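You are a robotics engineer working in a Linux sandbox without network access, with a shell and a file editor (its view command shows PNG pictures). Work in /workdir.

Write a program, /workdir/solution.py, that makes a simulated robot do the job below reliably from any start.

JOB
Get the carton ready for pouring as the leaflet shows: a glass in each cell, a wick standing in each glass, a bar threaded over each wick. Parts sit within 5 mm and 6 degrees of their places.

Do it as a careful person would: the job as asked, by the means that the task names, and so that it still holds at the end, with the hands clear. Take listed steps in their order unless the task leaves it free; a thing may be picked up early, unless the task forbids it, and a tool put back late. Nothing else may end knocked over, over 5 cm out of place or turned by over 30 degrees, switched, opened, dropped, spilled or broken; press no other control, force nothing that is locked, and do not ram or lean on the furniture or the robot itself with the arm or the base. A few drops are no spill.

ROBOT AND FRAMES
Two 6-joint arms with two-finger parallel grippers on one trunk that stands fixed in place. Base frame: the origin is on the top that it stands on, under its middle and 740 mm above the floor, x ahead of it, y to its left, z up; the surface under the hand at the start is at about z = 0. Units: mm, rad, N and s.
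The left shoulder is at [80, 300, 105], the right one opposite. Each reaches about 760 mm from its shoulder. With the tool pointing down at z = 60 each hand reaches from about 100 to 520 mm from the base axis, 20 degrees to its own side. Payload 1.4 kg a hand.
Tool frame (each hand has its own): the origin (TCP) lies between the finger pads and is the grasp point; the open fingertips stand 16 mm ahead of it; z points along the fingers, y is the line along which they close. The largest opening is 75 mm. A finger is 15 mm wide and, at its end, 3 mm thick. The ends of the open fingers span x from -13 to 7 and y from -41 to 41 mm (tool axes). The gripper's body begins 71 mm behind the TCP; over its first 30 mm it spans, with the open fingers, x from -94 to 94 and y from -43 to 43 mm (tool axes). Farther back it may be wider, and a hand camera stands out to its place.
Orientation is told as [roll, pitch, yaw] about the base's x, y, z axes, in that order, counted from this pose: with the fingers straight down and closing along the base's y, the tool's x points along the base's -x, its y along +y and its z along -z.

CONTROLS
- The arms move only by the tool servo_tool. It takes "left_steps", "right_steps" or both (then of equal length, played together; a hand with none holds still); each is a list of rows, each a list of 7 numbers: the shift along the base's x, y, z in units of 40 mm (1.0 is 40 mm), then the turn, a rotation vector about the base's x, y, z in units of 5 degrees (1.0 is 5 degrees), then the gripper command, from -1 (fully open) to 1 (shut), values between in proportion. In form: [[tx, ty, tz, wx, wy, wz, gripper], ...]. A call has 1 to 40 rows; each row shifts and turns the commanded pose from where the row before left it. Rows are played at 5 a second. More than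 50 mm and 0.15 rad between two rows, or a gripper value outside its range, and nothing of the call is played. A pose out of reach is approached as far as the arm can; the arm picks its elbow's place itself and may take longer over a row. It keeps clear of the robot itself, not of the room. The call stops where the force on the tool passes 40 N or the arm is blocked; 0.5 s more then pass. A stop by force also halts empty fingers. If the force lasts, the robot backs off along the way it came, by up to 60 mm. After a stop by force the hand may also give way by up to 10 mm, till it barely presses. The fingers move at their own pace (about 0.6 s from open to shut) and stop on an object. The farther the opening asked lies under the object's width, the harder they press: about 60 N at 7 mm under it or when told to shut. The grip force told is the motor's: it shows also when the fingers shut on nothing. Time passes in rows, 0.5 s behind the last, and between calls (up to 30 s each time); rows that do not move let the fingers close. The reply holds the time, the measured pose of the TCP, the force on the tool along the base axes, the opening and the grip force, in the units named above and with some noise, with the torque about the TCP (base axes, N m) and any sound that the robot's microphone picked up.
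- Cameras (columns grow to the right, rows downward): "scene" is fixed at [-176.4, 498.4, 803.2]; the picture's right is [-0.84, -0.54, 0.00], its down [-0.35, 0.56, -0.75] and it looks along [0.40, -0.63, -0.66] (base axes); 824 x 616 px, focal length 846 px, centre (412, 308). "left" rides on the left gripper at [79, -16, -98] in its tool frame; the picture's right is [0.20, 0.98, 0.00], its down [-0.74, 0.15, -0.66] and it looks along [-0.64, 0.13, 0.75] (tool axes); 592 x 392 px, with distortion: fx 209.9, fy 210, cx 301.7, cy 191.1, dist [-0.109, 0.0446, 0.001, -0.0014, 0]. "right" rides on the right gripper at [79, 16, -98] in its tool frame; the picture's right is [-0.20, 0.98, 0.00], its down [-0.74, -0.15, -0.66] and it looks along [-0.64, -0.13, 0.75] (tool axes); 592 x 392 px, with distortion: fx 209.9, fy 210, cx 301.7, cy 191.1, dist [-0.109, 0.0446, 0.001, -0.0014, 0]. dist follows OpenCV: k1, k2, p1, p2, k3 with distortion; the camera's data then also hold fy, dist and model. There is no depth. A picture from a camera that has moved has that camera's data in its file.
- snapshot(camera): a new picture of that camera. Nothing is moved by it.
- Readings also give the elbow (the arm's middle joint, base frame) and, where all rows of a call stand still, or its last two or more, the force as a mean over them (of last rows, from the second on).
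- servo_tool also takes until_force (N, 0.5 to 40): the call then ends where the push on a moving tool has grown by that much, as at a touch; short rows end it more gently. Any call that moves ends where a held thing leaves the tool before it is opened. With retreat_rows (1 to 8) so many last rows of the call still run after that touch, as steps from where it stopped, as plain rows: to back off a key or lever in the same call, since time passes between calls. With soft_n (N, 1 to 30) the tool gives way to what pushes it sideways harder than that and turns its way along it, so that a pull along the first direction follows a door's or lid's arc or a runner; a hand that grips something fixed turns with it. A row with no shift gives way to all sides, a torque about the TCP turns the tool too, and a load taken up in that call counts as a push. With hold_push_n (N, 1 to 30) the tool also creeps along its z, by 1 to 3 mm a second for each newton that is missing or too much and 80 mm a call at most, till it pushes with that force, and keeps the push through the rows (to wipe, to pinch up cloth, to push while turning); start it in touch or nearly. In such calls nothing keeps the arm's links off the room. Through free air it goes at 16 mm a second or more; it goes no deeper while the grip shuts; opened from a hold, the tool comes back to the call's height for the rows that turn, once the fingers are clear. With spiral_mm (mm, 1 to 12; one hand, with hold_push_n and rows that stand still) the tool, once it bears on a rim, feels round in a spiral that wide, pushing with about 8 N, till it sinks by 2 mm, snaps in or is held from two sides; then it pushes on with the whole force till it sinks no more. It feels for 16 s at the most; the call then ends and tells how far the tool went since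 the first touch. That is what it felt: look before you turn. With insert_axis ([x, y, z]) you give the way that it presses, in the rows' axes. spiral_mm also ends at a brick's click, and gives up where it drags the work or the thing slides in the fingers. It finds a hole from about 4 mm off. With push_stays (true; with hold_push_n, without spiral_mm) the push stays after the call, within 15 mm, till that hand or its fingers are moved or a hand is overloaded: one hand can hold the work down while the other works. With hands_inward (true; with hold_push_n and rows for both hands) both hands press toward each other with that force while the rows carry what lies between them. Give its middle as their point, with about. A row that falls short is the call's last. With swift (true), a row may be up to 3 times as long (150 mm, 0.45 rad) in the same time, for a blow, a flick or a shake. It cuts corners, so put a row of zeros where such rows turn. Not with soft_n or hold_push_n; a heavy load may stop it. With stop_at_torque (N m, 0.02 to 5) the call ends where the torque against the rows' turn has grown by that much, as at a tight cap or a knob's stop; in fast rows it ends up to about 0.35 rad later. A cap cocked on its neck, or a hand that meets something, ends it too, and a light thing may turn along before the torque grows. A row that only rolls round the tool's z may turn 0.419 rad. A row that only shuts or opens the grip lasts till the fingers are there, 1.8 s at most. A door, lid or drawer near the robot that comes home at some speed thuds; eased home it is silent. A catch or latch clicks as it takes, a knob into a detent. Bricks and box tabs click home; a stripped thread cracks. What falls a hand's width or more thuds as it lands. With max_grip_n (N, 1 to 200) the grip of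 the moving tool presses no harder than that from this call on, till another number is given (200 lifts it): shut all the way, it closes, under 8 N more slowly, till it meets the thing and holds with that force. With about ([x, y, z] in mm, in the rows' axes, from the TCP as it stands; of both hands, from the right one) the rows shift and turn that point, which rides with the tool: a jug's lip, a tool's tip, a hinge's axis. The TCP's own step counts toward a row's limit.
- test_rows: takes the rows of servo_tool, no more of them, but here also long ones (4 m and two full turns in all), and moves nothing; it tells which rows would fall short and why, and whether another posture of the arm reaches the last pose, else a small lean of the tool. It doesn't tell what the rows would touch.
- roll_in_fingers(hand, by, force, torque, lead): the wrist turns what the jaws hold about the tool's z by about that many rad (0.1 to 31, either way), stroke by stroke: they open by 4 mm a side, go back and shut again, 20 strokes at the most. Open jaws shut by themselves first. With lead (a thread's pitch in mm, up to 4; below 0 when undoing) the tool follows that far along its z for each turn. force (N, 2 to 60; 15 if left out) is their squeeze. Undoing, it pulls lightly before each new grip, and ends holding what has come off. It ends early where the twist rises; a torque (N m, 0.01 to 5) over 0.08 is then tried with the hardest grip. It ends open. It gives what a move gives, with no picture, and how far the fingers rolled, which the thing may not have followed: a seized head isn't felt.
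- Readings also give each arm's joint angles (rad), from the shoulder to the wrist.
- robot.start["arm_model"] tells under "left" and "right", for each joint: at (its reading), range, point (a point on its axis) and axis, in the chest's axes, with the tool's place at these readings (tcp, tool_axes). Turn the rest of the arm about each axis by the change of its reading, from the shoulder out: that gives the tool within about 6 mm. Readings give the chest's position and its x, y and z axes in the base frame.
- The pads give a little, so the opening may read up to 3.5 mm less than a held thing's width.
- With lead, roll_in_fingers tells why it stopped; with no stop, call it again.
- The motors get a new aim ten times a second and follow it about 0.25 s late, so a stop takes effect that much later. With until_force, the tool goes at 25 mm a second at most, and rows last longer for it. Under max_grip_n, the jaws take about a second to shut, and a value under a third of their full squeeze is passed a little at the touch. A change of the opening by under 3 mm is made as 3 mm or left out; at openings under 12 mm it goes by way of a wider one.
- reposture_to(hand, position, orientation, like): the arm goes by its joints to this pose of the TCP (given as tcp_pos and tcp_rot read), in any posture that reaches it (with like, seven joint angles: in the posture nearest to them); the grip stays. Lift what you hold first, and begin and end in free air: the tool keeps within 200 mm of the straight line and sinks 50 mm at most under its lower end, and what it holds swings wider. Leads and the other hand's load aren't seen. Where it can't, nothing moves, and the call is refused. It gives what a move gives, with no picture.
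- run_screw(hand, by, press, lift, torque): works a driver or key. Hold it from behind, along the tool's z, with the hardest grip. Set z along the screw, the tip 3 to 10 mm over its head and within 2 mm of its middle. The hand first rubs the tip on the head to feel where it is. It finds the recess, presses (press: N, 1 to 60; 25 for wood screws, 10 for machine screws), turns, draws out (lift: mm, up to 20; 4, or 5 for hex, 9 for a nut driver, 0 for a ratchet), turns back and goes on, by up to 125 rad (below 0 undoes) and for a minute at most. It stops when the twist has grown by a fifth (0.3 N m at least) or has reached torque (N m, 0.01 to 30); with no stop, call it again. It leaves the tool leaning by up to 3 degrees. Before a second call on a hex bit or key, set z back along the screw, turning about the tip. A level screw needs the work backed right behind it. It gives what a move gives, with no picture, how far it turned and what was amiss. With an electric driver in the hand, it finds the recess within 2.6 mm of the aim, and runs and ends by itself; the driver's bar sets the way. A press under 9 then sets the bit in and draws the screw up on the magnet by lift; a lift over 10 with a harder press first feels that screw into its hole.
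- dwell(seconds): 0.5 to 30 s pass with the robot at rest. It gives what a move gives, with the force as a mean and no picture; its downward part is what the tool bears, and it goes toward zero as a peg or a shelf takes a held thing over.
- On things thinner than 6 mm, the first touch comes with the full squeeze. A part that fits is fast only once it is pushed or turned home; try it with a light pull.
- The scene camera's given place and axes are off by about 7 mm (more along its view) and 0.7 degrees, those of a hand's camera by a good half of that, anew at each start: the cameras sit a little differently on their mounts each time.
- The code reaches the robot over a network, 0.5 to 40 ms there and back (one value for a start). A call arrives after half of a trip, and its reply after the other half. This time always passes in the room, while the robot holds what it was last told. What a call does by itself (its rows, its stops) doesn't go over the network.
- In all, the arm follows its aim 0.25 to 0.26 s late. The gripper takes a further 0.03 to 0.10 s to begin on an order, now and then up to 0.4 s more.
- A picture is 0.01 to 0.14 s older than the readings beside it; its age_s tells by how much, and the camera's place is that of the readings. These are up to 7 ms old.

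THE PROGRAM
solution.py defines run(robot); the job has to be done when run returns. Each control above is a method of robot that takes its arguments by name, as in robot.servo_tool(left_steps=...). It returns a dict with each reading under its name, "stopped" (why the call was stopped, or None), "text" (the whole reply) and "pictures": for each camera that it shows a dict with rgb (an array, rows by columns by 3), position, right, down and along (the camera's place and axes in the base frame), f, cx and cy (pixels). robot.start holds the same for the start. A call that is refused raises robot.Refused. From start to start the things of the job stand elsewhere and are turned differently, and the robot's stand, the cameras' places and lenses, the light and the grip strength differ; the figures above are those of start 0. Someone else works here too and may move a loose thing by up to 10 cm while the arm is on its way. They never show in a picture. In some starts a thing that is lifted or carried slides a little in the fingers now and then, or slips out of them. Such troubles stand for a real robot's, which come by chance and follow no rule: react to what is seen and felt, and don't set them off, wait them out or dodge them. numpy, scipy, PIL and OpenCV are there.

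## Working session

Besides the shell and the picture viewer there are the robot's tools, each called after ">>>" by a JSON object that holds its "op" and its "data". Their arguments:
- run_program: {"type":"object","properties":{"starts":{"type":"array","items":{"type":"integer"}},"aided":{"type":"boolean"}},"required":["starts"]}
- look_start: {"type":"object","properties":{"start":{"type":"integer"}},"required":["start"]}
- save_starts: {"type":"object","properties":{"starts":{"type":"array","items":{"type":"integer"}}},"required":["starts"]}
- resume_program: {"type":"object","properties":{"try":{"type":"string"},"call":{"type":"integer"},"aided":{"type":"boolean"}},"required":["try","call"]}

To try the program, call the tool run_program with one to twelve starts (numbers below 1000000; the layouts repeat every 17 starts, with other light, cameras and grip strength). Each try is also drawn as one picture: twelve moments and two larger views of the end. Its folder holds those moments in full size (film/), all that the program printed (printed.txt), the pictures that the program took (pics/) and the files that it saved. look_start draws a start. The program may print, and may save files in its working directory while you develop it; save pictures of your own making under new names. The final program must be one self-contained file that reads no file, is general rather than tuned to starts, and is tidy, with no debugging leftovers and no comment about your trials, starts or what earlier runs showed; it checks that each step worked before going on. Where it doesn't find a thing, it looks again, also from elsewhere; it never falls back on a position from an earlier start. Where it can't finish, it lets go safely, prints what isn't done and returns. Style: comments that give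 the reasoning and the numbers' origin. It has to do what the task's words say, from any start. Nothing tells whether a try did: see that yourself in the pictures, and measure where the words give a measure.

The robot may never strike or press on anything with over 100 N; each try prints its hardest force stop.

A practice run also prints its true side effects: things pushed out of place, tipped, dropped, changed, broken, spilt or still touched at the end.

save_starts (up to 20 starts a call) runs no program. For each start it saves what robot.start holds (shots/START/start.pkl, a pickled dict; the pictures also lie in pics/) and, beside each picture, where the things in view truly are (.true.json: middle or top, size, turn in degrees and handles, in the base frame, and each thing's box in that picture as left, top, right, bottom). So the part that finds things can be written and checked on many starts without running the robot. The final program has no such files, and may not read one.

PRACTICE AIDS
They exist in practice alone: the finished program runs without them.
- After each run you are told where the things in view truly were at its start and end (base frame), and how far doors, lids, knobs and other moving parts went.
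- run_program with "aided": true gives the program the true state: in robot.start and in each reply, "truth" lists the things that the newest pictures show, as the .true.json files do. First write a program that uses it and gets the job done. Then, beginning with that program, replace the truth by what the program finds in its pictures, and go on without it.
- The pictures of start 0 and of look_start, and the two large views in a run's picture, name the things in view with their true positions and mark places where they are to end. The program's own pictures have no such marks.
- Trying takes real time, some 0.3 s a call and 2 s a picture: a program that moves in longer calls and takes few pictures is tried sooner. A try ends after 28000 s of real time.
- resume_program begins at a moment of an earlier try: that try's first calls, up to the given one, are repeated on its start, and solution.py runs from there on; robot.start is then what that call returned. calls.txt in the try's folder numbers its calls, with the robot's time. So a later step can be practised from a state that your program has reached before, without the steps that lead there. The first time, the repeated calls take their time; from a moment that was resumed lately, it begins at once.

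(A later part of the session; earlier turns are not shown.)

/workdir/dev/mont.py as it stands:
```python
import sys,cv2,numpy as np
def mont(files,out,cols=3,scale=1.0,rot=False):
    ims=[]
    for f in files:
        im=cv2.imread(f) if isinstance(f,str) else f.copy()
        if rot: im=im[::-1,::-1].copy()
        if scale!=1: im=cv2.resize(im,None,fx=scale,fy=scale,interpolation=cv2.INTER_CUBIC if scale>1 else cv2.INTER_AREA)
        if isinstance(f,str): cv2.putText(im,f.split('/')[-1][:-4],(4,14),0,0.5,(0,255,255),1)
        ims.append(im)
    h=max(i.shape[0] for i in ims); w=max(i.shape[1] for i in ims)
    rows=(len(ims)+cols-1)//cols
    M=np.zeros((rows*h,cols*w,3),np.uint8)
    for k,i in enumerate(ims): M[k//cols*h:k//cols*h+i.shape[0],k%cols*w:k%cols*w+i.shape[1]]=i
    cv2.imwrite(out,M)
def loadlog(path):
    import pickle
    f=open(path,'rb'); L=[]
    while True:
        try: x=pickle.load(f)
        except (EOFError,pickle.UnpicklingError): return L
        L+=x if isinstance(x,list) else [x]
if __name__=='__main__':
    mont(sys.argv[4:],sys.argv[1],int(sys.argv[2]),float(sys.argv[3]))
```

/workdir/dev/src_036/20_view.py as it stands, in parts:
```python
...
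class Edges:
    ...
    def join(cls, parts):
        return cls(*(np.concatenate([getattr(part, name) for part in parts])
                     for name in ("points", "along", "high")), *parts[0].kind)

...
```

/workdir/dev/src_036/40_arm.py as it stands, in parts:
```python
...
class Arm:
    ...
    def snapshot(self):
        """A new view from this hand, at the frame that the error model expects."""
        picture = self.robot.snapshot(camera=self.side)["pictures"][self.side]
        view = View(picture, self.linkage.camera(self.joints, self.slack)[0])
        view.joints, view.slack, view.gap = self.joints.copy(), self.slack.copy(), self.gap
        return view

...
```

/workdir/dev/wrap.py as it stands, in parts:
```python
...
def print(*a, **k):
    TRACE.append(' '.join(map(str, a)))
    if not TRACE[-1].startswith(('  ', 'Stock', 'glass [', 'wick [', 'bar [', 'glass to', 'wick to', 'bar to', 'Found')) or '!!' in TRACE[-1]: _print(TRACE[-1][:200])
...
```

View /tmp/m.png

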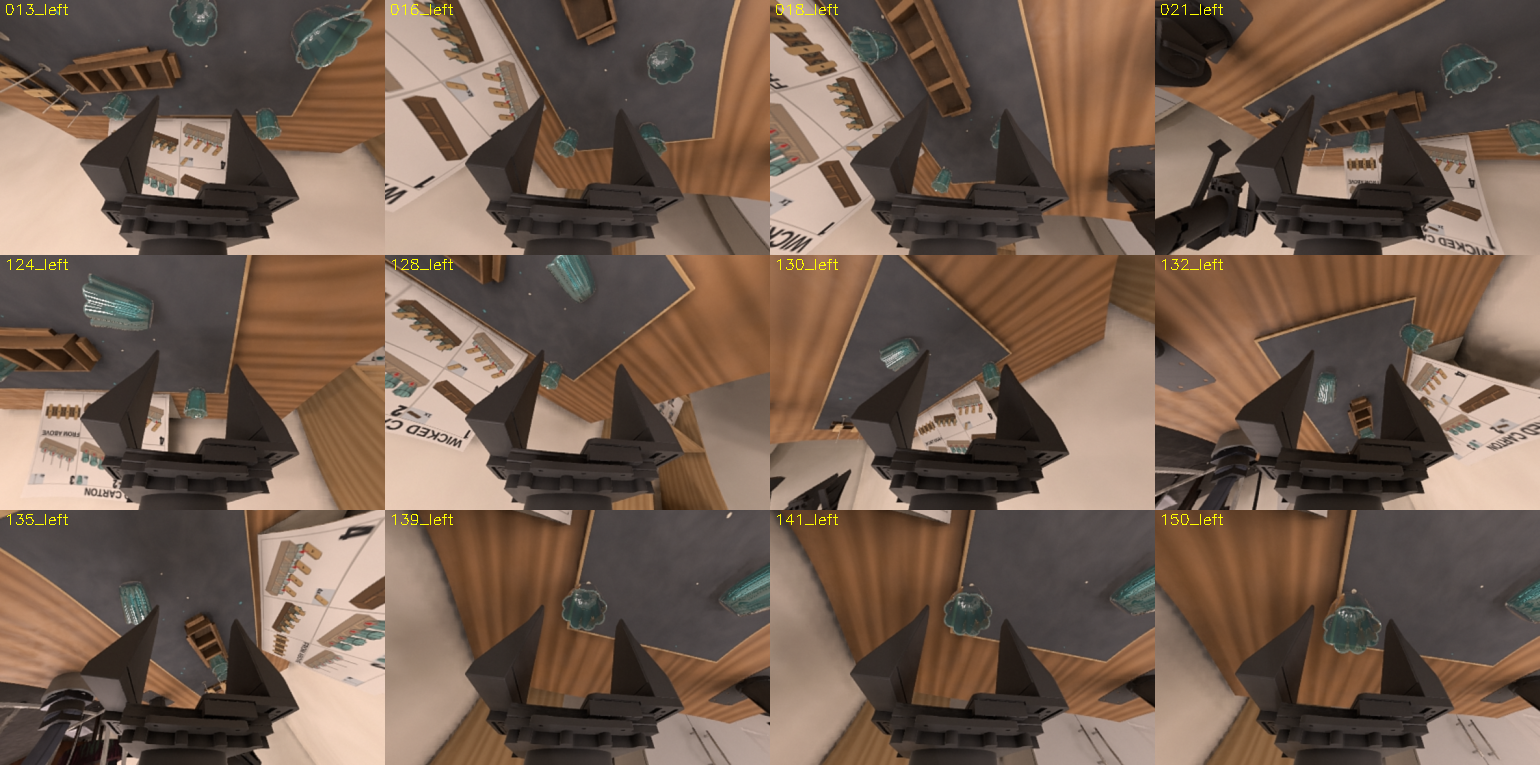

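View /tmp/m2.png

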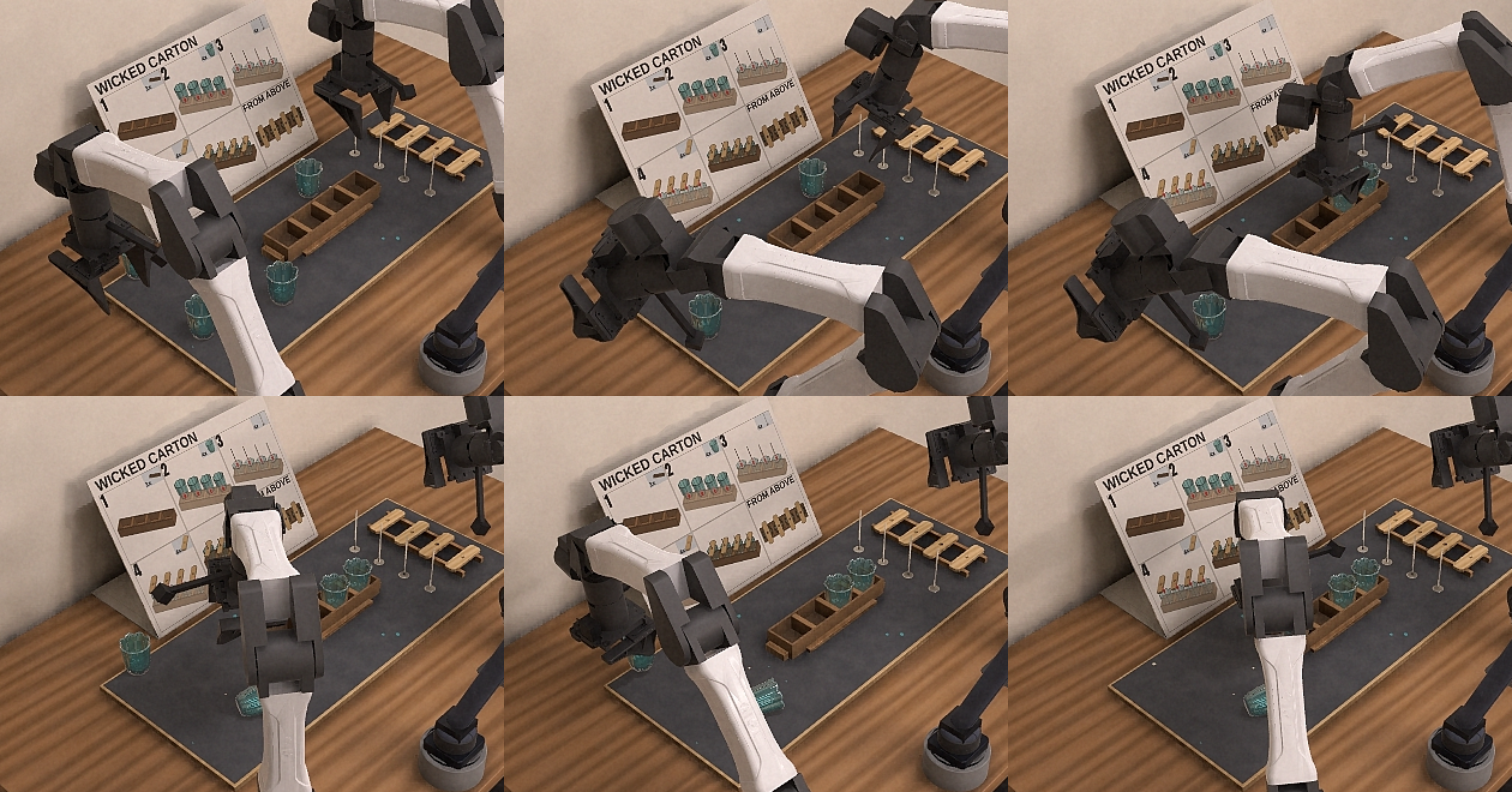

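```bash
cd /workdir && sed -n 1,135p src/60_room.py; grep -n -i -E "rod|HAND|stalk|rail" src/40_arm.py | head -40
```

```text
# ------------------------------------------------------------------------------------------------
# The room: what stands where, and how to move and look about in it
# ------------------------------------------------------------------------------------------------

TRAVEL_MARGIN = 15.0        # the tool strays up to 8 mm from a path at travelling pace
REACH_MARGIN = 0.04         # rad that each joint keeps from its ends, for the friction's lead
WORK_AREA = (-260, -450), (300, 560)


class Room:
    def __init__(self, robot):
        self.robot = robot
        self.arms = [Arm(robot, side) for side in ("left", "right")]
        self.scene, base = self.seek_board()
        for arm in self.arms:
            arm.linkage.given_base = base
        self.parts = []
        self.chance = np.random.default_rng(0)
        # Until the hands have looked: wherever the leaflet may stand, and a layer higher than the wicks.
        self.leaflet = Solid(frame_of(turn(np.radians(27) * Y), (235, 0, 60)), (63, 290, 230))
        self.unseen = [Solid.between((-600, -900, 0), (600, 900, 125))]

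    def seek_board(self):
        """Like find_board; as the hands may hide the board, they are lifted for another look."""
        picture = self.robot.start["pictures"]["scene"]
        for _ in range(4):
            if found := find_board(picture, [solid for arm in self.arms for solid in arm.solids]):
                return found
            for arm in self.arms:
                arm.follow([arm.joints - 0.2 * SHOULDER], 20)
            picture = self.robot.snapshot(camera="scene")["pictures"]["scene"]
        raise Trouble("the scene camera does not show the work board")

    def blinds(self, but=None):
        """What hides things from the cameras."""
        return [CARTON] + [solid for part in self.parts if part is not but for solid in part.solids]

    def obstacles(self, arm, but=(), alone=False):
        other, = (each for each in self.arms if each is not arm)
        # The controller ends a move when the hand is some 20 mm from the arm's own foot.
        body = [arm.column(20 + arm.berth), arm.post(0, 100, 54 + arm.berth / 2), arm.post(0, 700, 32 + arm.berth / 2)]
        parts = [solid for part in self.parts if part not in (*but, arm.held) for solid in part.solids]
        return ([TABLE, BOARD, CARTON, self.leaflet] + WALLS + STOPS + RAILS + body + parts + self.unseen
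                + ([other.column()] if alone else other.solids))

    @staticmethod
    def clearance(arm, joints, gap, solids, load=None):
        """How far the arm stays from the solids at these readings; load: points in the tool's frame."""
        centres, radii = arm.body(joints, gap)
        if load is not None:
            centres = np.concatenate([centres, carried(arm.linkage.true_chain(joints)[0], load)], -2)
            radii = np.concatenate([radii, np.zeros(load.shape[-2])])
        return np.min([(solid.distance(centres) - radii).min(-1) for solid in solids], 0)

    def travel(self, arm, goal):
        """Takes the arm to these readings by the cheapest of some hundred ways that is clear.

        A way rises by the shoulder, crosses by a point in between, and comes down again.  With a
        load it is kept low and beside other things, in case the load should fall.
        """
        solids, ends = self.obstacles(arm), np.array([arm.joints, goal])
        load = carried(arm.hold, arm.held.HULL) if arm.held else None
        tools, points, axes = arm.linkage.true_chain(ends)
        rise = arm.linkage.effects(points, axes, tools[:, :3, 3])[:, 2, 1]
        chance, count = np.random.default_rng(0), 400
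        lifts = np.maximum(chance.uniform(60, 300, (count, 1)) - tools[:, 2, 3], 0) * (chance.random((count, 2)) < 0.8)
        upper = ends + (lifts / rise)[..., None] * SHOULDER
        stray = chance.normal(size=(count, 6)) * [0.2, 0.25, 0.3, 0.2, 0, 0] * chance.random((count, 1)) ** 2 * 2
        share = chance.uniform(0.2, 0.8, (count, 1))
        between = share * upper[:, 0] + (1 - share) * upper[:, 1] + stray
        knots = np.stack([0 * between + ends[0], upper[:, 0], between, upper[:, 1], 0 * between + ends[1]], 1)
        knots[0] = np.linspace(*ends, 5)
        knots[:, 1:-1] = np.clip(knots[:, 1:-1], *(arm.linkage.limits + [[REACH_MARGIN], [-REACH_MARGIN]]))

        def points_of(ways, each):
            shares = np.arange(1, each + 1)[:, None] / each
            dense = ways[..., :-1, None, :] + shares * np.diff(ways, axis=-2)[..., None, :]
            dense = np.concatenate([ways[..., :1, :], dense.reshape(ways.shape[:-2] + (-1, 6))], -2)
            frames = arm.linkage.true_chain(dense)[0]
            steps = np.maximum(length(np.diff(frames[..., :3, 3], axis=-2)), 100 * length(np.diff(dense, axis=-2)))
            return dense, frames, steps

        _, frames, steps = points_of(knots, 4)
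        price = np.ones(steps.shape)
        if arm.held:
            middles = (frames[:, 1:] @ arm.hold)[..., :3, 3]
            below = np.min([solid.distance(middles * [1, 1, 0] + 28 * Z) for solid in self.blinds(arm.held)], 0)
            price += middles[..., 2] / 100 + 3 * np.exp(-np.maximum(below, 0) / 25)
        at_ends = self.clearance(arm, ends, arm.gap, solids, load)
        ways = knots[np.argsort((price * steps).sum(1))]
        for (margin, slope, pace), way in itertools.product(((TRAVEL_MARGIN, 0.2, 28), (7, 0.03, 10)), ways):
            for each in (4, 24):
                dense, _, steps = points_of(way, each)
                gone = np.concatenate([[0], np.cumsum(steps)])
                # The ends may be tighter than the margin; the way has to get clear of them soon.
                needed = np.minimum(at_ends[0] + slope * gone, at_ends[1] + slope * (gone[-1] - gone)) - 1.5
                if (self.clearance(arm, dense, arm.gap, solids, load) < np.minimum(needed, margin)).any():
                    break
            else:
                return arm.follow(way[1:], 0.7 * pace if arm.held else pace)
        raise Trouble(f"there is no clear way for the {arm.side} arm")

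    def park(self, arm):
        """Folds the arm back to its own side, so low that the scene camera sees the carton over its forearm."""
        outward = 1 if arm.side == "left" else -1
        tool = (arm.linkage.base @ spun(0.35 * outward, arm.linkage.points[0] * [1, 1, 0])
                @ frame_of(turn(-1.0 * Y) @ TOOL_DOWN, (280, 0, 190)))
        joints = arm.linkage.solve(tool)[0]
        if np.abs(joints - arm.joints).max() > 0.1:
            self.travel(arm, joints)

    def make_room_for(self, arm):
        for other in self.arms:
            if other is not arm:
                self.park(other)

    def look(self, arm):
        view = arm.snapshot()
        if arm.held:
            arm.held.frame = arm.tool @ arm.hold
        arm.locate(view, self.blinds())
        return view

    def overview(self, arm):
        """A new view from the scene camera, with the arms masked but for this one's load."""
        view = View(self.robot.snapshot(camera="scene")["pictures"]["scene"], self.scene.frame)
        arm.cover_hand(view, arm.tool, arm.gap)
        for each in self.arms:
            for solid in each.solids[:3 if each is arm else None]:
                view.cover(solid.corners, 0)
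        for centre, radius in zip(*arm.body(arm.joints, arm.gap)):
            if radius:
                view.cover(centre[None], int(radius * view.detail(centre)))
        view.balance(self.scene.grey)
        locate_camera(view, spread_of(2, 0.002), self.blinds())
46:#   mount    step of the camera on the hand, in tool axes
118:        hand = carried(tool, np.array([[-40.0, 0, -85]]))
119:        centres = np.concatenate([(points[..., 1:5, :] + points[..., 2:, :]) / 2, hand], -2)
169:            # Elbow up, hand down, and the arm turned toward the frame.
219:        self.cover_hand(self.lens, inverse(self.linkage.mount), WIDEST)
261:        if f"{self.side} hand out of reach" in reply["text"]:
273:            self.read(self.robot.reposture_to(hand=self.side, position=place, orientation=angles, like=joints))
345:            for moving in list(itertools.product((False, True), repeat=6))[1:]:
377:        """Balls (centres and radii) that enclose the hand, wrist and forearm at these readings."""
381:        # The slide under the fingers is 100 x 125 mm when open; the camera is a 20 mm cube on a rod.
383:        rod = np.linspace(camera + [6, 0, -7], [-15, 0, -135], 6)
386:        centres = [carried(tool, np.concatenate([fingers, slide, rod, motor])), points[..., 4:5, :], forearm]
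423:        """A new view from this hand, at the frame that the error model expects."""
429:    def cover_hand(self, view, tool, gap):
440:        """Locates one of this hand's views on the board, and learns from it; tells what share of the edges it found."""
443:        self.cover_hand(view, view.frame @ inverse(linkage.mount), view.gap)
456:        """Learns the arm's errors afresh from views of the open hand; tells if they then all agree with the board.
470:        """Measures the camera's place on the hand by the open fingers' outline in these views.
```

```bash
cd /workdir && sed -n 105,128p runs/037_start6008/calls.txt; cat runs/037_start6008/pics/124_left.json; echo; cat runs/037_start6008/pics/117_scene.json; echo; P=runs/038_start6013/pics; python3 dev/mont.py /tmp/m.png 4 0.65 $P/012_left.png $P/014_left.png $P/017_left.png $P/022_left.png $P/125_left.png $P/131_left.png $P/133_left.png $P/136_left.png $P/138_left.png $P/144_right.png $P/147_right.png $P/189_left.png
```

```text
105 175.5 s servo_tool
106 178.6 s servo_tool
107 178.6 s snapshot
108 182.0 s servo_tool
109 185.7 s servo_tool
110 185.8 s snapshot
111 189.8 s servo_tool
112 189.9 s snapshot
113 193.2 s servo_tool
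114 193.2 s snapshot
115 195.7 s servo_tool
116 195.7 s snapshot
117 195.8 s snapshot
118 207.7 s servo_tool
119 207.8 s snapshot
120 209.8 s servo_tool
121 209.8 s snapshot
122 212.4 s servo_tool
123 214.1 s servo_tool
124 215.9 s servo_tool
125 217.4 s servo_tool
126 219.0 s servo_tool
127 220.5 s servo_tool
128 222.1 s servo_tool
{"position": [221.3, 218.5, 180.2], "right": [0.0688, 0.9953, -0.0687], "down": [0.5622, 0.0183, 0.8268], "along": [0.8242, -0.0955, -0.5583], "f": 209.9, "cx": 301.7, "cy": 191.1, "fy": 210.0, "dist": [-0.109, 0.0446, 0.001, -0.0014, 0], "model": "radial", "age_s": 0.049}
{"position": [-541.0, 935.5, 1188.9], "right": [-0.7346, -0.6785, 0.0], "down": [-0.4194, 0.4541, -0.786], "along": [0.5333, -0.5774, -0.6182], "f": 846.2, "cx": 412.0, "cy": 308.0, "age_s": 0.12}
```

View /tmp/m.png

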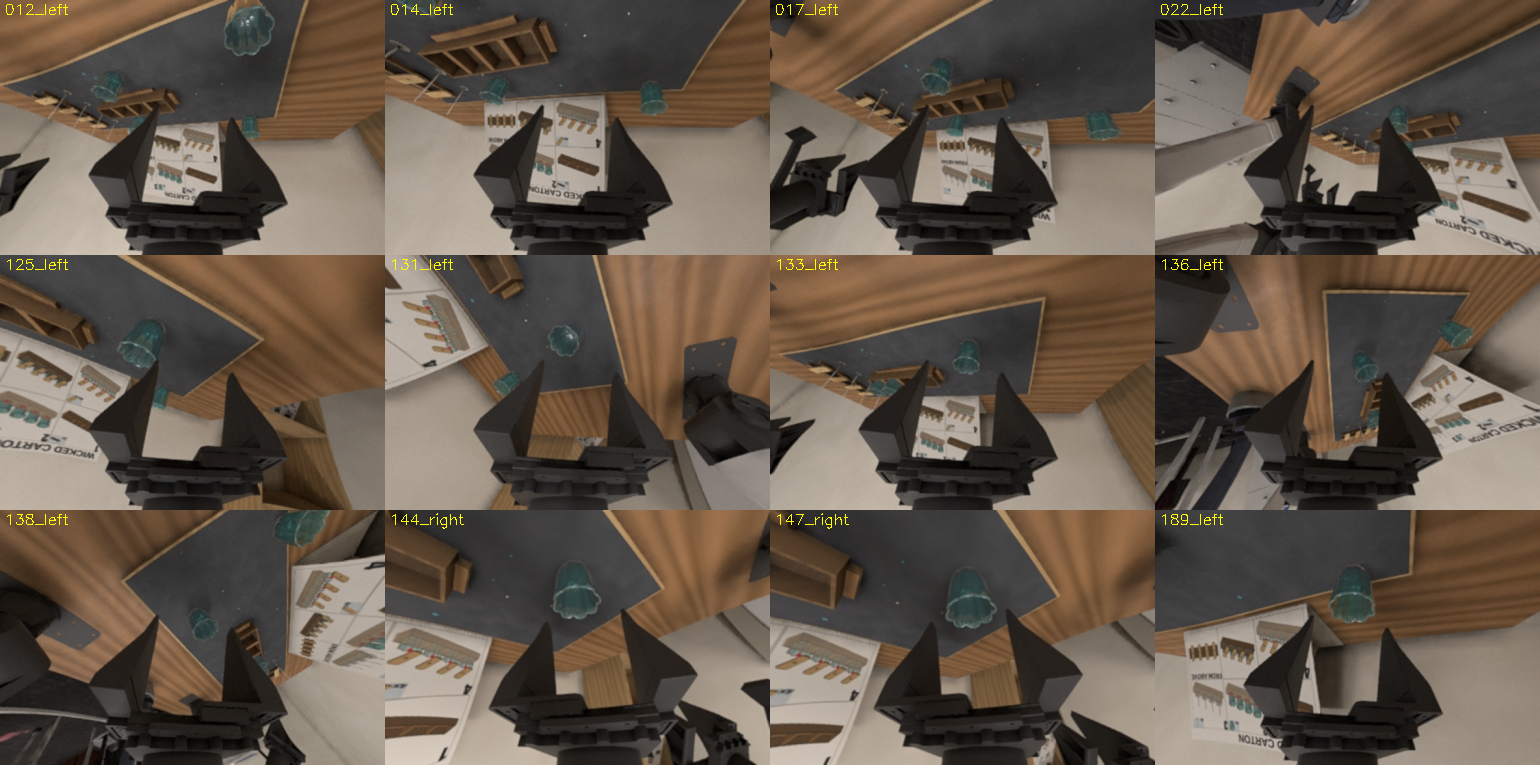

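```bash
cd /workdir && python3 - <<'E'
import os
d='runs/037_start6008/'
calls=[l.split() for l in open(d+'calls.txt')]
snaps=[c for c in calls if c[3]=='snapshot']
pics=sorted(p for p in os.listdir(d+'pics') if p.endswith('.png') and not p.startswith('000'))
print(len(snaps),len(pics))
for s,p in zip(snaps,pics):
    if 110<=int(p[:3])<=132: print(s,p)
print([' '.join(c) for c in calls[108:125]])
E
sed -n 225,300p src/40_arm.py; sed -n 374,392p src/40_arm.py
```

```text
302 302
['97', '163.1', 's', 'snapshot'] 113_right.png
['98', '163.2', 's', 'snapshot'] 114_scene.png
['100', '164.8', 's', 'snapshot'] 116_right.png
['101', '164.9', 's', 'snapshot'] 117_scene.png
['104', '168.7', 's', 'snapshot'] 120_right.png
['107', '178.6', 's', 'snapshot'] 124_left.png
['110', '185.8', 's', 'snapshot'] 128_left.png
['112', '189.9', 's', 'snapshot'] 130_left.png
['114', '193.2', 's', 'snapshot'] 132_left.png
['109 185.7 s servo_tool', '110 185.8 s snapshot', '111 189.8 s servo_tool', '112 189.9 s snapshot', '113 193.2 s servo_tool', '114 193.2 s snapshot', '115 195.7 s servo_tool', '116 195.7 s snapshot', '117 195.8 s snapshot', '118 207.7 s servo_tool', '119 207.8 s snapshot', '120 209.8 s servo_tool', '121 209.8 s snapshot', '122 212.4 s servo_tool', '123 214.1 s servo_tool', '124 215.9 s servo_tool', '125 217.4 s servo_tool']
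                        reply[self.side + "_tcp_pos"])
        tool, points, axes = self.linkage.chain(joints)
        weight = 6e-4 / np.array([0.1] * 3 + [8e-4] * 3)
        effects = self.linkage.effects(points, axes, tool[:3, 3]) * weight[:, None]
        joints += np.linalg.solve(effects.T @ effects + np.eye(6), effects.T @ (step_between(tool, told) * weight))
        self.slack = np.clip(self.slack + (joints - self.joints) / self.linkage.play, -1, 1)
        self.joints, self.gap, self.squeeze = joints, reply[self.side + "_finger_gap"], reply[self.side + "_grip_force"]

    def holds(self, part):
        """Whether the fingers press on such a part; empty ones may stick a wick's width apart."""
        return part.GAPS[0] < self.gap < part.GAPS[1] and self.squeeze > 3

    def correction(self, place):
        """What the last picture showed beyond the error model; it holds near where it was taken."""
        if self.last_fix is None:
            return np.eye(4)
        modelled, seen = self.last_fix
        trust = np.exp(-(length(place - modelled[:3, 3]) / 120) ** 2)
        return stepped(modelled, trust * step_between(modelled, seen)) @ inverse(modelled)

    @property
    def tool(self):
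        frame = self.linkage.true_chain(self.joints, self.slack)[0]
        return self.correction(frame[:3, 3]) @ frame

    def solve(self, frames):
        """Like Linkage.solve, for frames near the present one."""
        place = frames.reshape(-1, 4, 4)[-1, :3, 3]
        return self.linkage.solve(inverse(self.correction(place)) @ frames, self.joints)

    def send(self, rows, **options):
        try:
            reply = self.robot.servo_tool(**{self.side + "_steps": rows}, **options)
        except self.robot.Refused as refusal:
            raise Trouble(f"the {self.side} arm refused to move: {refusal}") from None
        self.read(reply)
        if f"{self.side} hand out of reach" in reply["text"]:
            # The joints' ends are allowed for, so it is the controller's own guard of the robot's body.
            self.berth += 15
            self.halt("fell short of its way")
        if reply["stopped"]:
            self.halt(reply["stopped"])

    def halt(self, why):
        """Gives up a move.  Rows count from the commanded pose, so that is reset to the measured one."""
        self.aim = self.linkage.chain(self.joints)[0]
        place, angles, joints = (self.reply[f"{self.side}_{name}"] for name in ("tcp_pos", "tcp_rot", "joint angles"))
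        with contextlib.suppress(self.robot.Refused):
            self.read(self.robot.reposture_to(hand=self.side, position=place, orientation=angles, like=joints))
        raise Trouble(f"the {self.side} arm {why}")

    def play_rows(self, commands):
        """Plays these joint commands, one a row; rows too long for the controller are split."""
        rows, aims = [], [self.aim]
        for frame in self.linkage.chain(np.array(commands))[0]:
            step = step_between(aims[-1], frame)
            parts = int(max(length(step[:3]) / 48, length(step[3:]) / 0.145)) + 1
            row = np.concatenate([step[:3] / 40, np.degrees(step[3:]) / 5]) / parts
            rows += [row.tolist() + [self.grip]] * parts
            aims += list(stepped(aims[-1], np.outer(np.arange(1, parts + 1) / parts, step)))
        for first in range(0, len(rows), 40):
            self.send(rows[first:first + 40])
            self.aim = aims[min(first + 40, len(rows))]

    def follow(self, path, pace):
        """Goes through these joint readings at about `pace` mm a row.

        A joint sticks until its command leads it by its friction.  So each joint that has to turn
        gets that lead at once, and loses it again at the end, so that it does not creep on.
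        """
        knots = np.vstack([self.joints, path])
        tools = self.linkage.chain(knots)[0]
        spans = np.maximum(length(np.diff(tools[:, :3, 3], axis=0)), 250 * np.abs(np.diff(knots, axis=0)).max(1))
        marks = np.concatenate([[0], np.cumsum(spans + 1e-6)])
        # Half speed in the first and last row eases the start and the stop.
        speeds = np.ones(int(marks[-1] / pace) + 2)
                    break

    def body(self, joints, gap):
        """Balls (centres and radii) that enclose the hand, wrist and forearm at these readings."""
        tool, points, _ = self.linkage.true_chain(joints)
        camera = self.linkage.mount[:3, 3]
        fingers = np.concatenate([finger_points(gap, side) for side in (-1, 1)])
        # The slide under the fingers is 100 x 125 mm when open; the camera is a 20 mm cube on a rod.
        slide = grid(np.linspace(-82, -4, 5), np.linspace(-1, 1, 6) * max(38, gap / 2 + 14), [-70, -90])
        rod = np.linspace(camera + [6, 0, -7], [-15, 0, -135], 6)
        motor = grid([-44], [0], [-120, -150, -180])
        forearm = points[..., 3:4, :] + np.linspace(0, 1, 6)[:, None] * (points[..., 2:3, :] - points[..., 3:4, :])
        centres = [carried(tool, np.concatenate([fingers, slide, rod, motor])), points[..., 4:5, :], forearm]
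        # All but the fingers are padded by 4 mm.
        radii = np.repeat([0, 17, 22, 13, 40, 42, 46], [len(fingers), len(slide), 1, 5, 3, 1, 6])
        return np.concatenate(centres, -2), radii

    @property
    def shoulder(self):
```

```bash
cd /workdir && cat > solution.py <<'E'
def run(robot):
    r = robot.start
    for k in range(3):
        r = robot.snapshot(camera="scene")
        print(r["clock"], r["left_tcp_pos"], r["left_tcp_rot"], r["right_tcp_pos"])
        for t in r["truth"]:
            if "glass" in t["name"]: print("   ", t["centre"], t.get("tilt"))
        r = robot.snapshot(camera="left")
        for t in r["truth"]:
            if "glass" in t["name"]: print("  L", t["centre"], t.get("tilt"))
        robot.dwell(seconds=1)
E
```

```text
(no output)
```

>>> {"op": "resume_program", "data": {"try": "037_start6008", "call": 105, "aided": true}}

```text
start 6008: the program crashed; ended at 176 s after 1 calls; force stops 0; side effects: none; picture: runs/039_start6008/film.png
truly, at the start (base frame, mm): petal glass middle [326.0, 209.0, 43.0], turned -61.0 degrees; long wick middle [275.0, -315.0, 59.0], turned -90.0 degrees; centring bar middle [275.0, -415.0, 28.0], turned -90.0 degrees; petal glass middle [286.0, 70.0, 43.0], turned 62.0 degrees; long wick middle [335.0, -315.0, 59.0], turned -90.0 degrees; centring bar middle [335.0, -415.0, 28.0], turned -90.0 degrees; petal glass middle [506.0, 190.0, 43.0], turned -15.0 degrees; long wick middle [395.0, -315.0, 59.0], turned -90.0 degrees; centring bar middle [395.0, -415.0, 28.0], turned -90.0 degrees; petal glass middle [440.0, -164.0, 43.0], turned 161.0 degrees; long wick middle [455.0, -315.0, 59.0], turned -90.0 degrees; centring bar middle [455.0, -415.0, 28.0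], turned -90.0 degrees; pouring carton middle [365.0, -120.0, 30.0], turned -90.0 degrees; dark grey work board middle [365.0, -120.0, 14.0], turned -90.0 degrees; wicking leaflet middle [642.0, -101.0, 133.0], turned -90.0 degrees
truly, at the end (base frame, mm): petal glass middle [326.0, 209.0, 43.0], turned -61.0 degrees; long wick middle [275.0, -315.0, 59.0], turned -90.0 degrees; centring bar middle [275.0, -415.0, 28.0], turned -90.0 degrees; petal glass middle [365.0, -150.0, 46.0], turned 90.0 degrees; long wick middle [335.0, -315.0, 59.0], turned -90.0 degrees; centring bar middle [335.0, -415.0, 28.0], turned -90.0 degrees; petal glass middle [506.0, 190.0, 43.0], turned -15.0 degrees; long wick middle [395.0, -315.0, 59.0], turned -90.0 degrees; centring bar middle [395.0, -415.0, 28.0], turned -90.0 degrees; petal glass middle [365.0, -212.0, 46.0], turned -135.0 degrees; long wick middle [455.0, -315.0, 59.0], turned -90.0 degrees; centring bar middle [455.0, -415.0, 28.0], turned -90.0 degrees; pouring carton middle [365.0, -120.0, 30.0], turned -90.0 degrees; dark grey work board middle [365.0, -120.0, 14.0], turned -90.0 degrees; wicking leaflet middle [642.0, -101.0, 133.0], turned -90.0 degrees
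Traceback (most recent call last):
  File "solution.py", line 5, in run
    print(r["clock"], r["left_tcp_pos"], r["left_tcp_rot"], r["right_tcp_pos"])
          ~^^^^^^^^^
KeyError: 'clock'
```

>>> {"op": "resume_program", "data": {"try": "037_start6008", "call": 106, "aided": true}}

```text
start 6008: the program crashed; ended at 179 s after 1 calls; force stops 0; side effects: none; picture: runs/040_start6008/film.png
truly, at the start (base frame, mm): petal glass middle [326.0, 209.0, 43.0], turned -61.0 degrees; long wick middle [275.0, -315.0, 59.0], turned -90.0 degrees; centring bar middle [275.0, -415.0, 28.0], turned -90.0 degrees; petal glass middle [286.0, 70.0, 43.0], turned 62.0 degrees; long wick middle [335.0, -315.0, 59.0], turned -90.0 degrees; centring bar middle [335.0, -415.0, 28.0], turned -90.0 degrees; petal glass middle [506.0, 190.0, 43.0], turned -15.0 degrees; long wick middle [395.0, -315.0, 59.0], turned -90.0 degrees; centring bar middle [395.0, -415.0, 28.0], turned -90.0 degrees; petal glass middle [440.0, -164.0, 43.0], turned 161.0 degrees; long wick middle [455.0, -315.0, 59.0], turned -90.0 degrees; centring bar middle [455.0, -415.0, 28.0], turned -90.0 degrees; pouring carton middle [365.0, -120.0, 30.0], turned -90.0 degrees; dark grey work board middle [365.0, -120.0, 14.0], turned -90.0 degrees; wicking leaflet middle [642.0, -101.0, 133.0], turned -90.0 degrees
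truly, at the end (base frame, mm): petal glass middle [294.0, 122.0, 34.0], turned -28.0 degrees; long wick middle [275.0, -315.0, 59.0], turned -90.0 degrees; centring bar middle [275.0, -415.0, 28.0], turned -90.0 degrees; petal glass middle [365.0, -150.0, 46.0], turned 90.0 degrees; long wick middle [335.0, -315.0, 59.0], turned -90.0 degrees; centring bar middle [335.0, -415.0, 28.0], turned -90.0 degrees; petal glass middle [506.0, 190.0, 43.0], turned -15.0 degrees; long wick middle [395.0, -315.0, 59.0], turned -90.0 degrees; centring bar middle [395.0, -415.0, 28.0], turned -90.0 degrees; petal glass middle [365.0, -212.0, 46.0], turned -135.0 degrees; long wick middle [455.0, -315.0, 59.0], turned -90.0 degrees; centring bar middle [455.0, -415.0, 28.0], turned -90.0 degrees; pouring carton middle [365.0, -120.0, 30.0], turned -90.0 degrees; dark grey work board middle [365.0, -120.0, 14.0], turned -90.0 degrees; wicking leaflet middle [642.0, -101.0, 133.0], turned -90.0 degrees
Traceback (most recent call last):
  File "solution.py", line 5, in run
    print(r["clock"], r["left_tcp_pos"], r["left_tcp_rot"], r["right_tcp_pos"])
          ~^^^^^^^^^
KeyError: 'clock'
```

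```bash
cd /workdir && cp dev/final_036.py solution.py && ls runs | tail -3
```

```text
038_start6016
039_start6008
040_start6008
```

```bash
cd /workdir && cmp solution.py dev/final_036.py && echo restored && cat > solution.py <<'E'
import numpy as np
from scipy.spatial.transform import Rotation as R

def run(robot):
    # hover pose from the camera data of the hand picture taken right after the approach
    C = np.array([[0.0688, 0.9953, -0.0687], [0.5622, 0.0183, 0.8268], [0.8242, -0.0955, -0.5583]]).T
    M = np.array([[0.20, 0.98, 0.0], [-0.74, 0.15, -0.66], [-0.64, 0.13, 0.75]]).T
    T = R.from_matrix(C @ M.T)
    goal = np.array([221.3, 218.5, 180.2]) - T.apply([79, -16, -98])
    s = robot.start
    down = R.from_matrix(np.diag([-1.0, 1, -1]))
    now = R.from_euler("xyz", s["left_tcp_rot"]) * down
    p = np.array(s["left_tcp_pos"])
    print("from", p, "to", goal.round())
    n = 12
    row = list((goal - p) / n / 40) + list(np.degrees((T * now.inv()).as_rotvec()) / n / 5) + [-1]
    for k in range(n):
        r = robot.servo_tool(left_steps=[row])
        q = robot.snapshot(camera="scene")
        c = robot.snapshot(camera="left")
        g = {tuple(t["centre"]) + (t.get("tilt"),) for x in (q, c) for t in x["truth"] if "glass" in t["name"] and t["centre"][1] > 0 and t["centre"][0] < 450}
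        print(k, "tcp", r["left_tcp_pos"], "cam", c["pictures"]["left"]["position"], "force", r["left_contact_force"], "glass", g)
E
```

```text
restored
```

>>> {"op": "resume_program", "data": {"try": "037_start6008", "call": 105, "aided": true}}

```text
start 6008: the program ran to its end; ended at 186 s after 36 calls; force stops 0; side effects: none; picture: runs/041_start6008/film.png
truly, at the start (base frame, mm): petal glass middle [326.0, 209.0, 43.0], turned -61.0 degrees; long wick middle [275.0, -315.0, 59.0], turned -90.0 degrees; centring bar middle [275.0, -415.0, 28.0], turned -90.0 degrees; petal glass middle [286.0, 70.0, 43.0], turned 62.0 degrees; long wick middle [335.0, -315.0, 59.0], turned -90.0 degrees; centring bar middle [335.0, -415.0, 28.0], turned -90.0 degrees; petal glass middle [506.0, 190.0, 43.0], turned -15.0 degrees; long wick middle [395.0, -315.0, 59.0], turned -90.0 degrees; centring bar middle [395.0, -415.0, 28.0], turned -90.0 degrees; petal glass middle [440.0, -164.0, 43.0], turned 161.0 degrees; long wick middle [455.0, -315.0, 59.0], turned -90.0 degrees; centring bar middle [455.0, -415.0, 28.0], turned -90.0 degrees; pouring carton middle [365.0, -120.0, 30.0], turned -90.0 degrees; dark grey work board middle [365.0, -120.0, 14.0], turned -90.0 degrees; wicking leaflet middle [642.0, -101.0, 133.0], turned -90.0 degrees
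truly, at the end (base frame, mm): petal glass middle [294.0, 122.0, 34.0], turned -28.0 degrees; long wick middle [275.0, -315.0, 59.0], turned -90.0 degrees; centring bar middle [275.0, -415.0, 28.0], turned -90.0 degrees; petal glass middle [365.0, -150.0, 46.0], turned 90.0 degrees; long wick middle [335.0, -315.0, 59.0], turned -90.0 degrees; centring bar middle [335.0, -415.0, 28.0], turned -90.0 degrees; petal glass middle [506.0, 190.0, 43.0], turned -15.0 degrees; long wick middle [395.0, -315.0, 59.0], turned -90.0 degrees; centring bar middle [395.0, -415.0, 28.0], turned -90.0 degrees; petal glass middle [365.0, -212.0, 46.0], turned -135.0 degrees; long wick middle [455.0, -315.0, 59.0], turned -90.0 degrees; centring bar middle [455.0, -415.0, 28.0], turned -90.0 degrees; pouring carton middle [365.0, -120.0, 30.0], turned -90.0 degrees; dark grey work board middle [365.0, -120.0, 14.0], turned -90.0 degrees; wicking leaflet middle [642.0, -101.0, 133.0], turned -90.0 degrees
from [328.1 399.9 202.3] to [324. 206. 106.]
0 tcp [329.3, 385.3, 192.8] cam [216.2 329.7 179.1] force [-0.6, 0.1, -1.6] glass {(326.0, 209.0, 43.0, 0)}
1 tcp [328.5, 368.6, 181.9] cam [211.9 319.5 176.9] force [-1.3, 0.0, -1.3] glass {(326.0, 209.0, 43.0, 0)}
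2 tcp [328.6, 352.5, 175.3] cam [209.3 309.3 177.9] force [-0.6, 0.1, -1.0] glass {(326.0, 209.0, 43.0, 0)}
3 tcp [327.7, 337.8, 167.1] cam [207.4 300.4 177.8] force [-0.6, 0.3, -1.1] glass {(326.0, 209.0, 43.0, 0)}
4 tcp [328.2, 322.3, 159.3] cam [206.5 292.1 178.1] force [-1.2, 0.6, -0.9] glass {(326.0, 209.0, 43.0, 0)}
5 tcp [327.3, 306.4, 151.7] cam [205.8 283.1 178.8] force [-0.1, 1.3, -0.6] glass {(326.0, 209.0, 43.0, 0)}
6 tcp [327.5, 290.7, 144.3] cam [207.1 273.3 179.8] force [-1.0, 0.8, -0.7] glass {(326.0, 209.0, 43.0, 0)}
7 tcp [326.1, 276.8, 135.3] cam [207.7 265.1 178.5] force [-0.9, -0.6, -1.2] glass {(326.0, 209.0, 43.0, 0)}
8 tcp [325.9, 261.8, 128.6] cam [209.8 255.6 179.7] force [-0.2, 0.1, -1.5] glass {(294.0, 122.0, 34.0, 84)}
9 tcp [324.8, 247.0, 120.1] cam [212.2 246.6 179. ] force [-1.0, 0.4, -0.5] glass {(294.0, 122.0, 34.0, 84)}
10 tcp [325.4, 229.2, 113.2] cam [217.4 235.1 179.1] force [-0.8, 0.7, -0.3] glass {(294.0, 122.0, 34.0, 84)}
11 tcp [326.2, 212.2, 105.7] cam [222.4 224.1 178.3] force [-0.8, 1.5, -0.3] glass {(294.0, 122.0, 34.0, 84)}
```

```bash
cd /workdir && cp dev/final_036.py solution.py && cmp solution.py runs/038_start6016/solution.py && echo restored
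```

```text
restored
```

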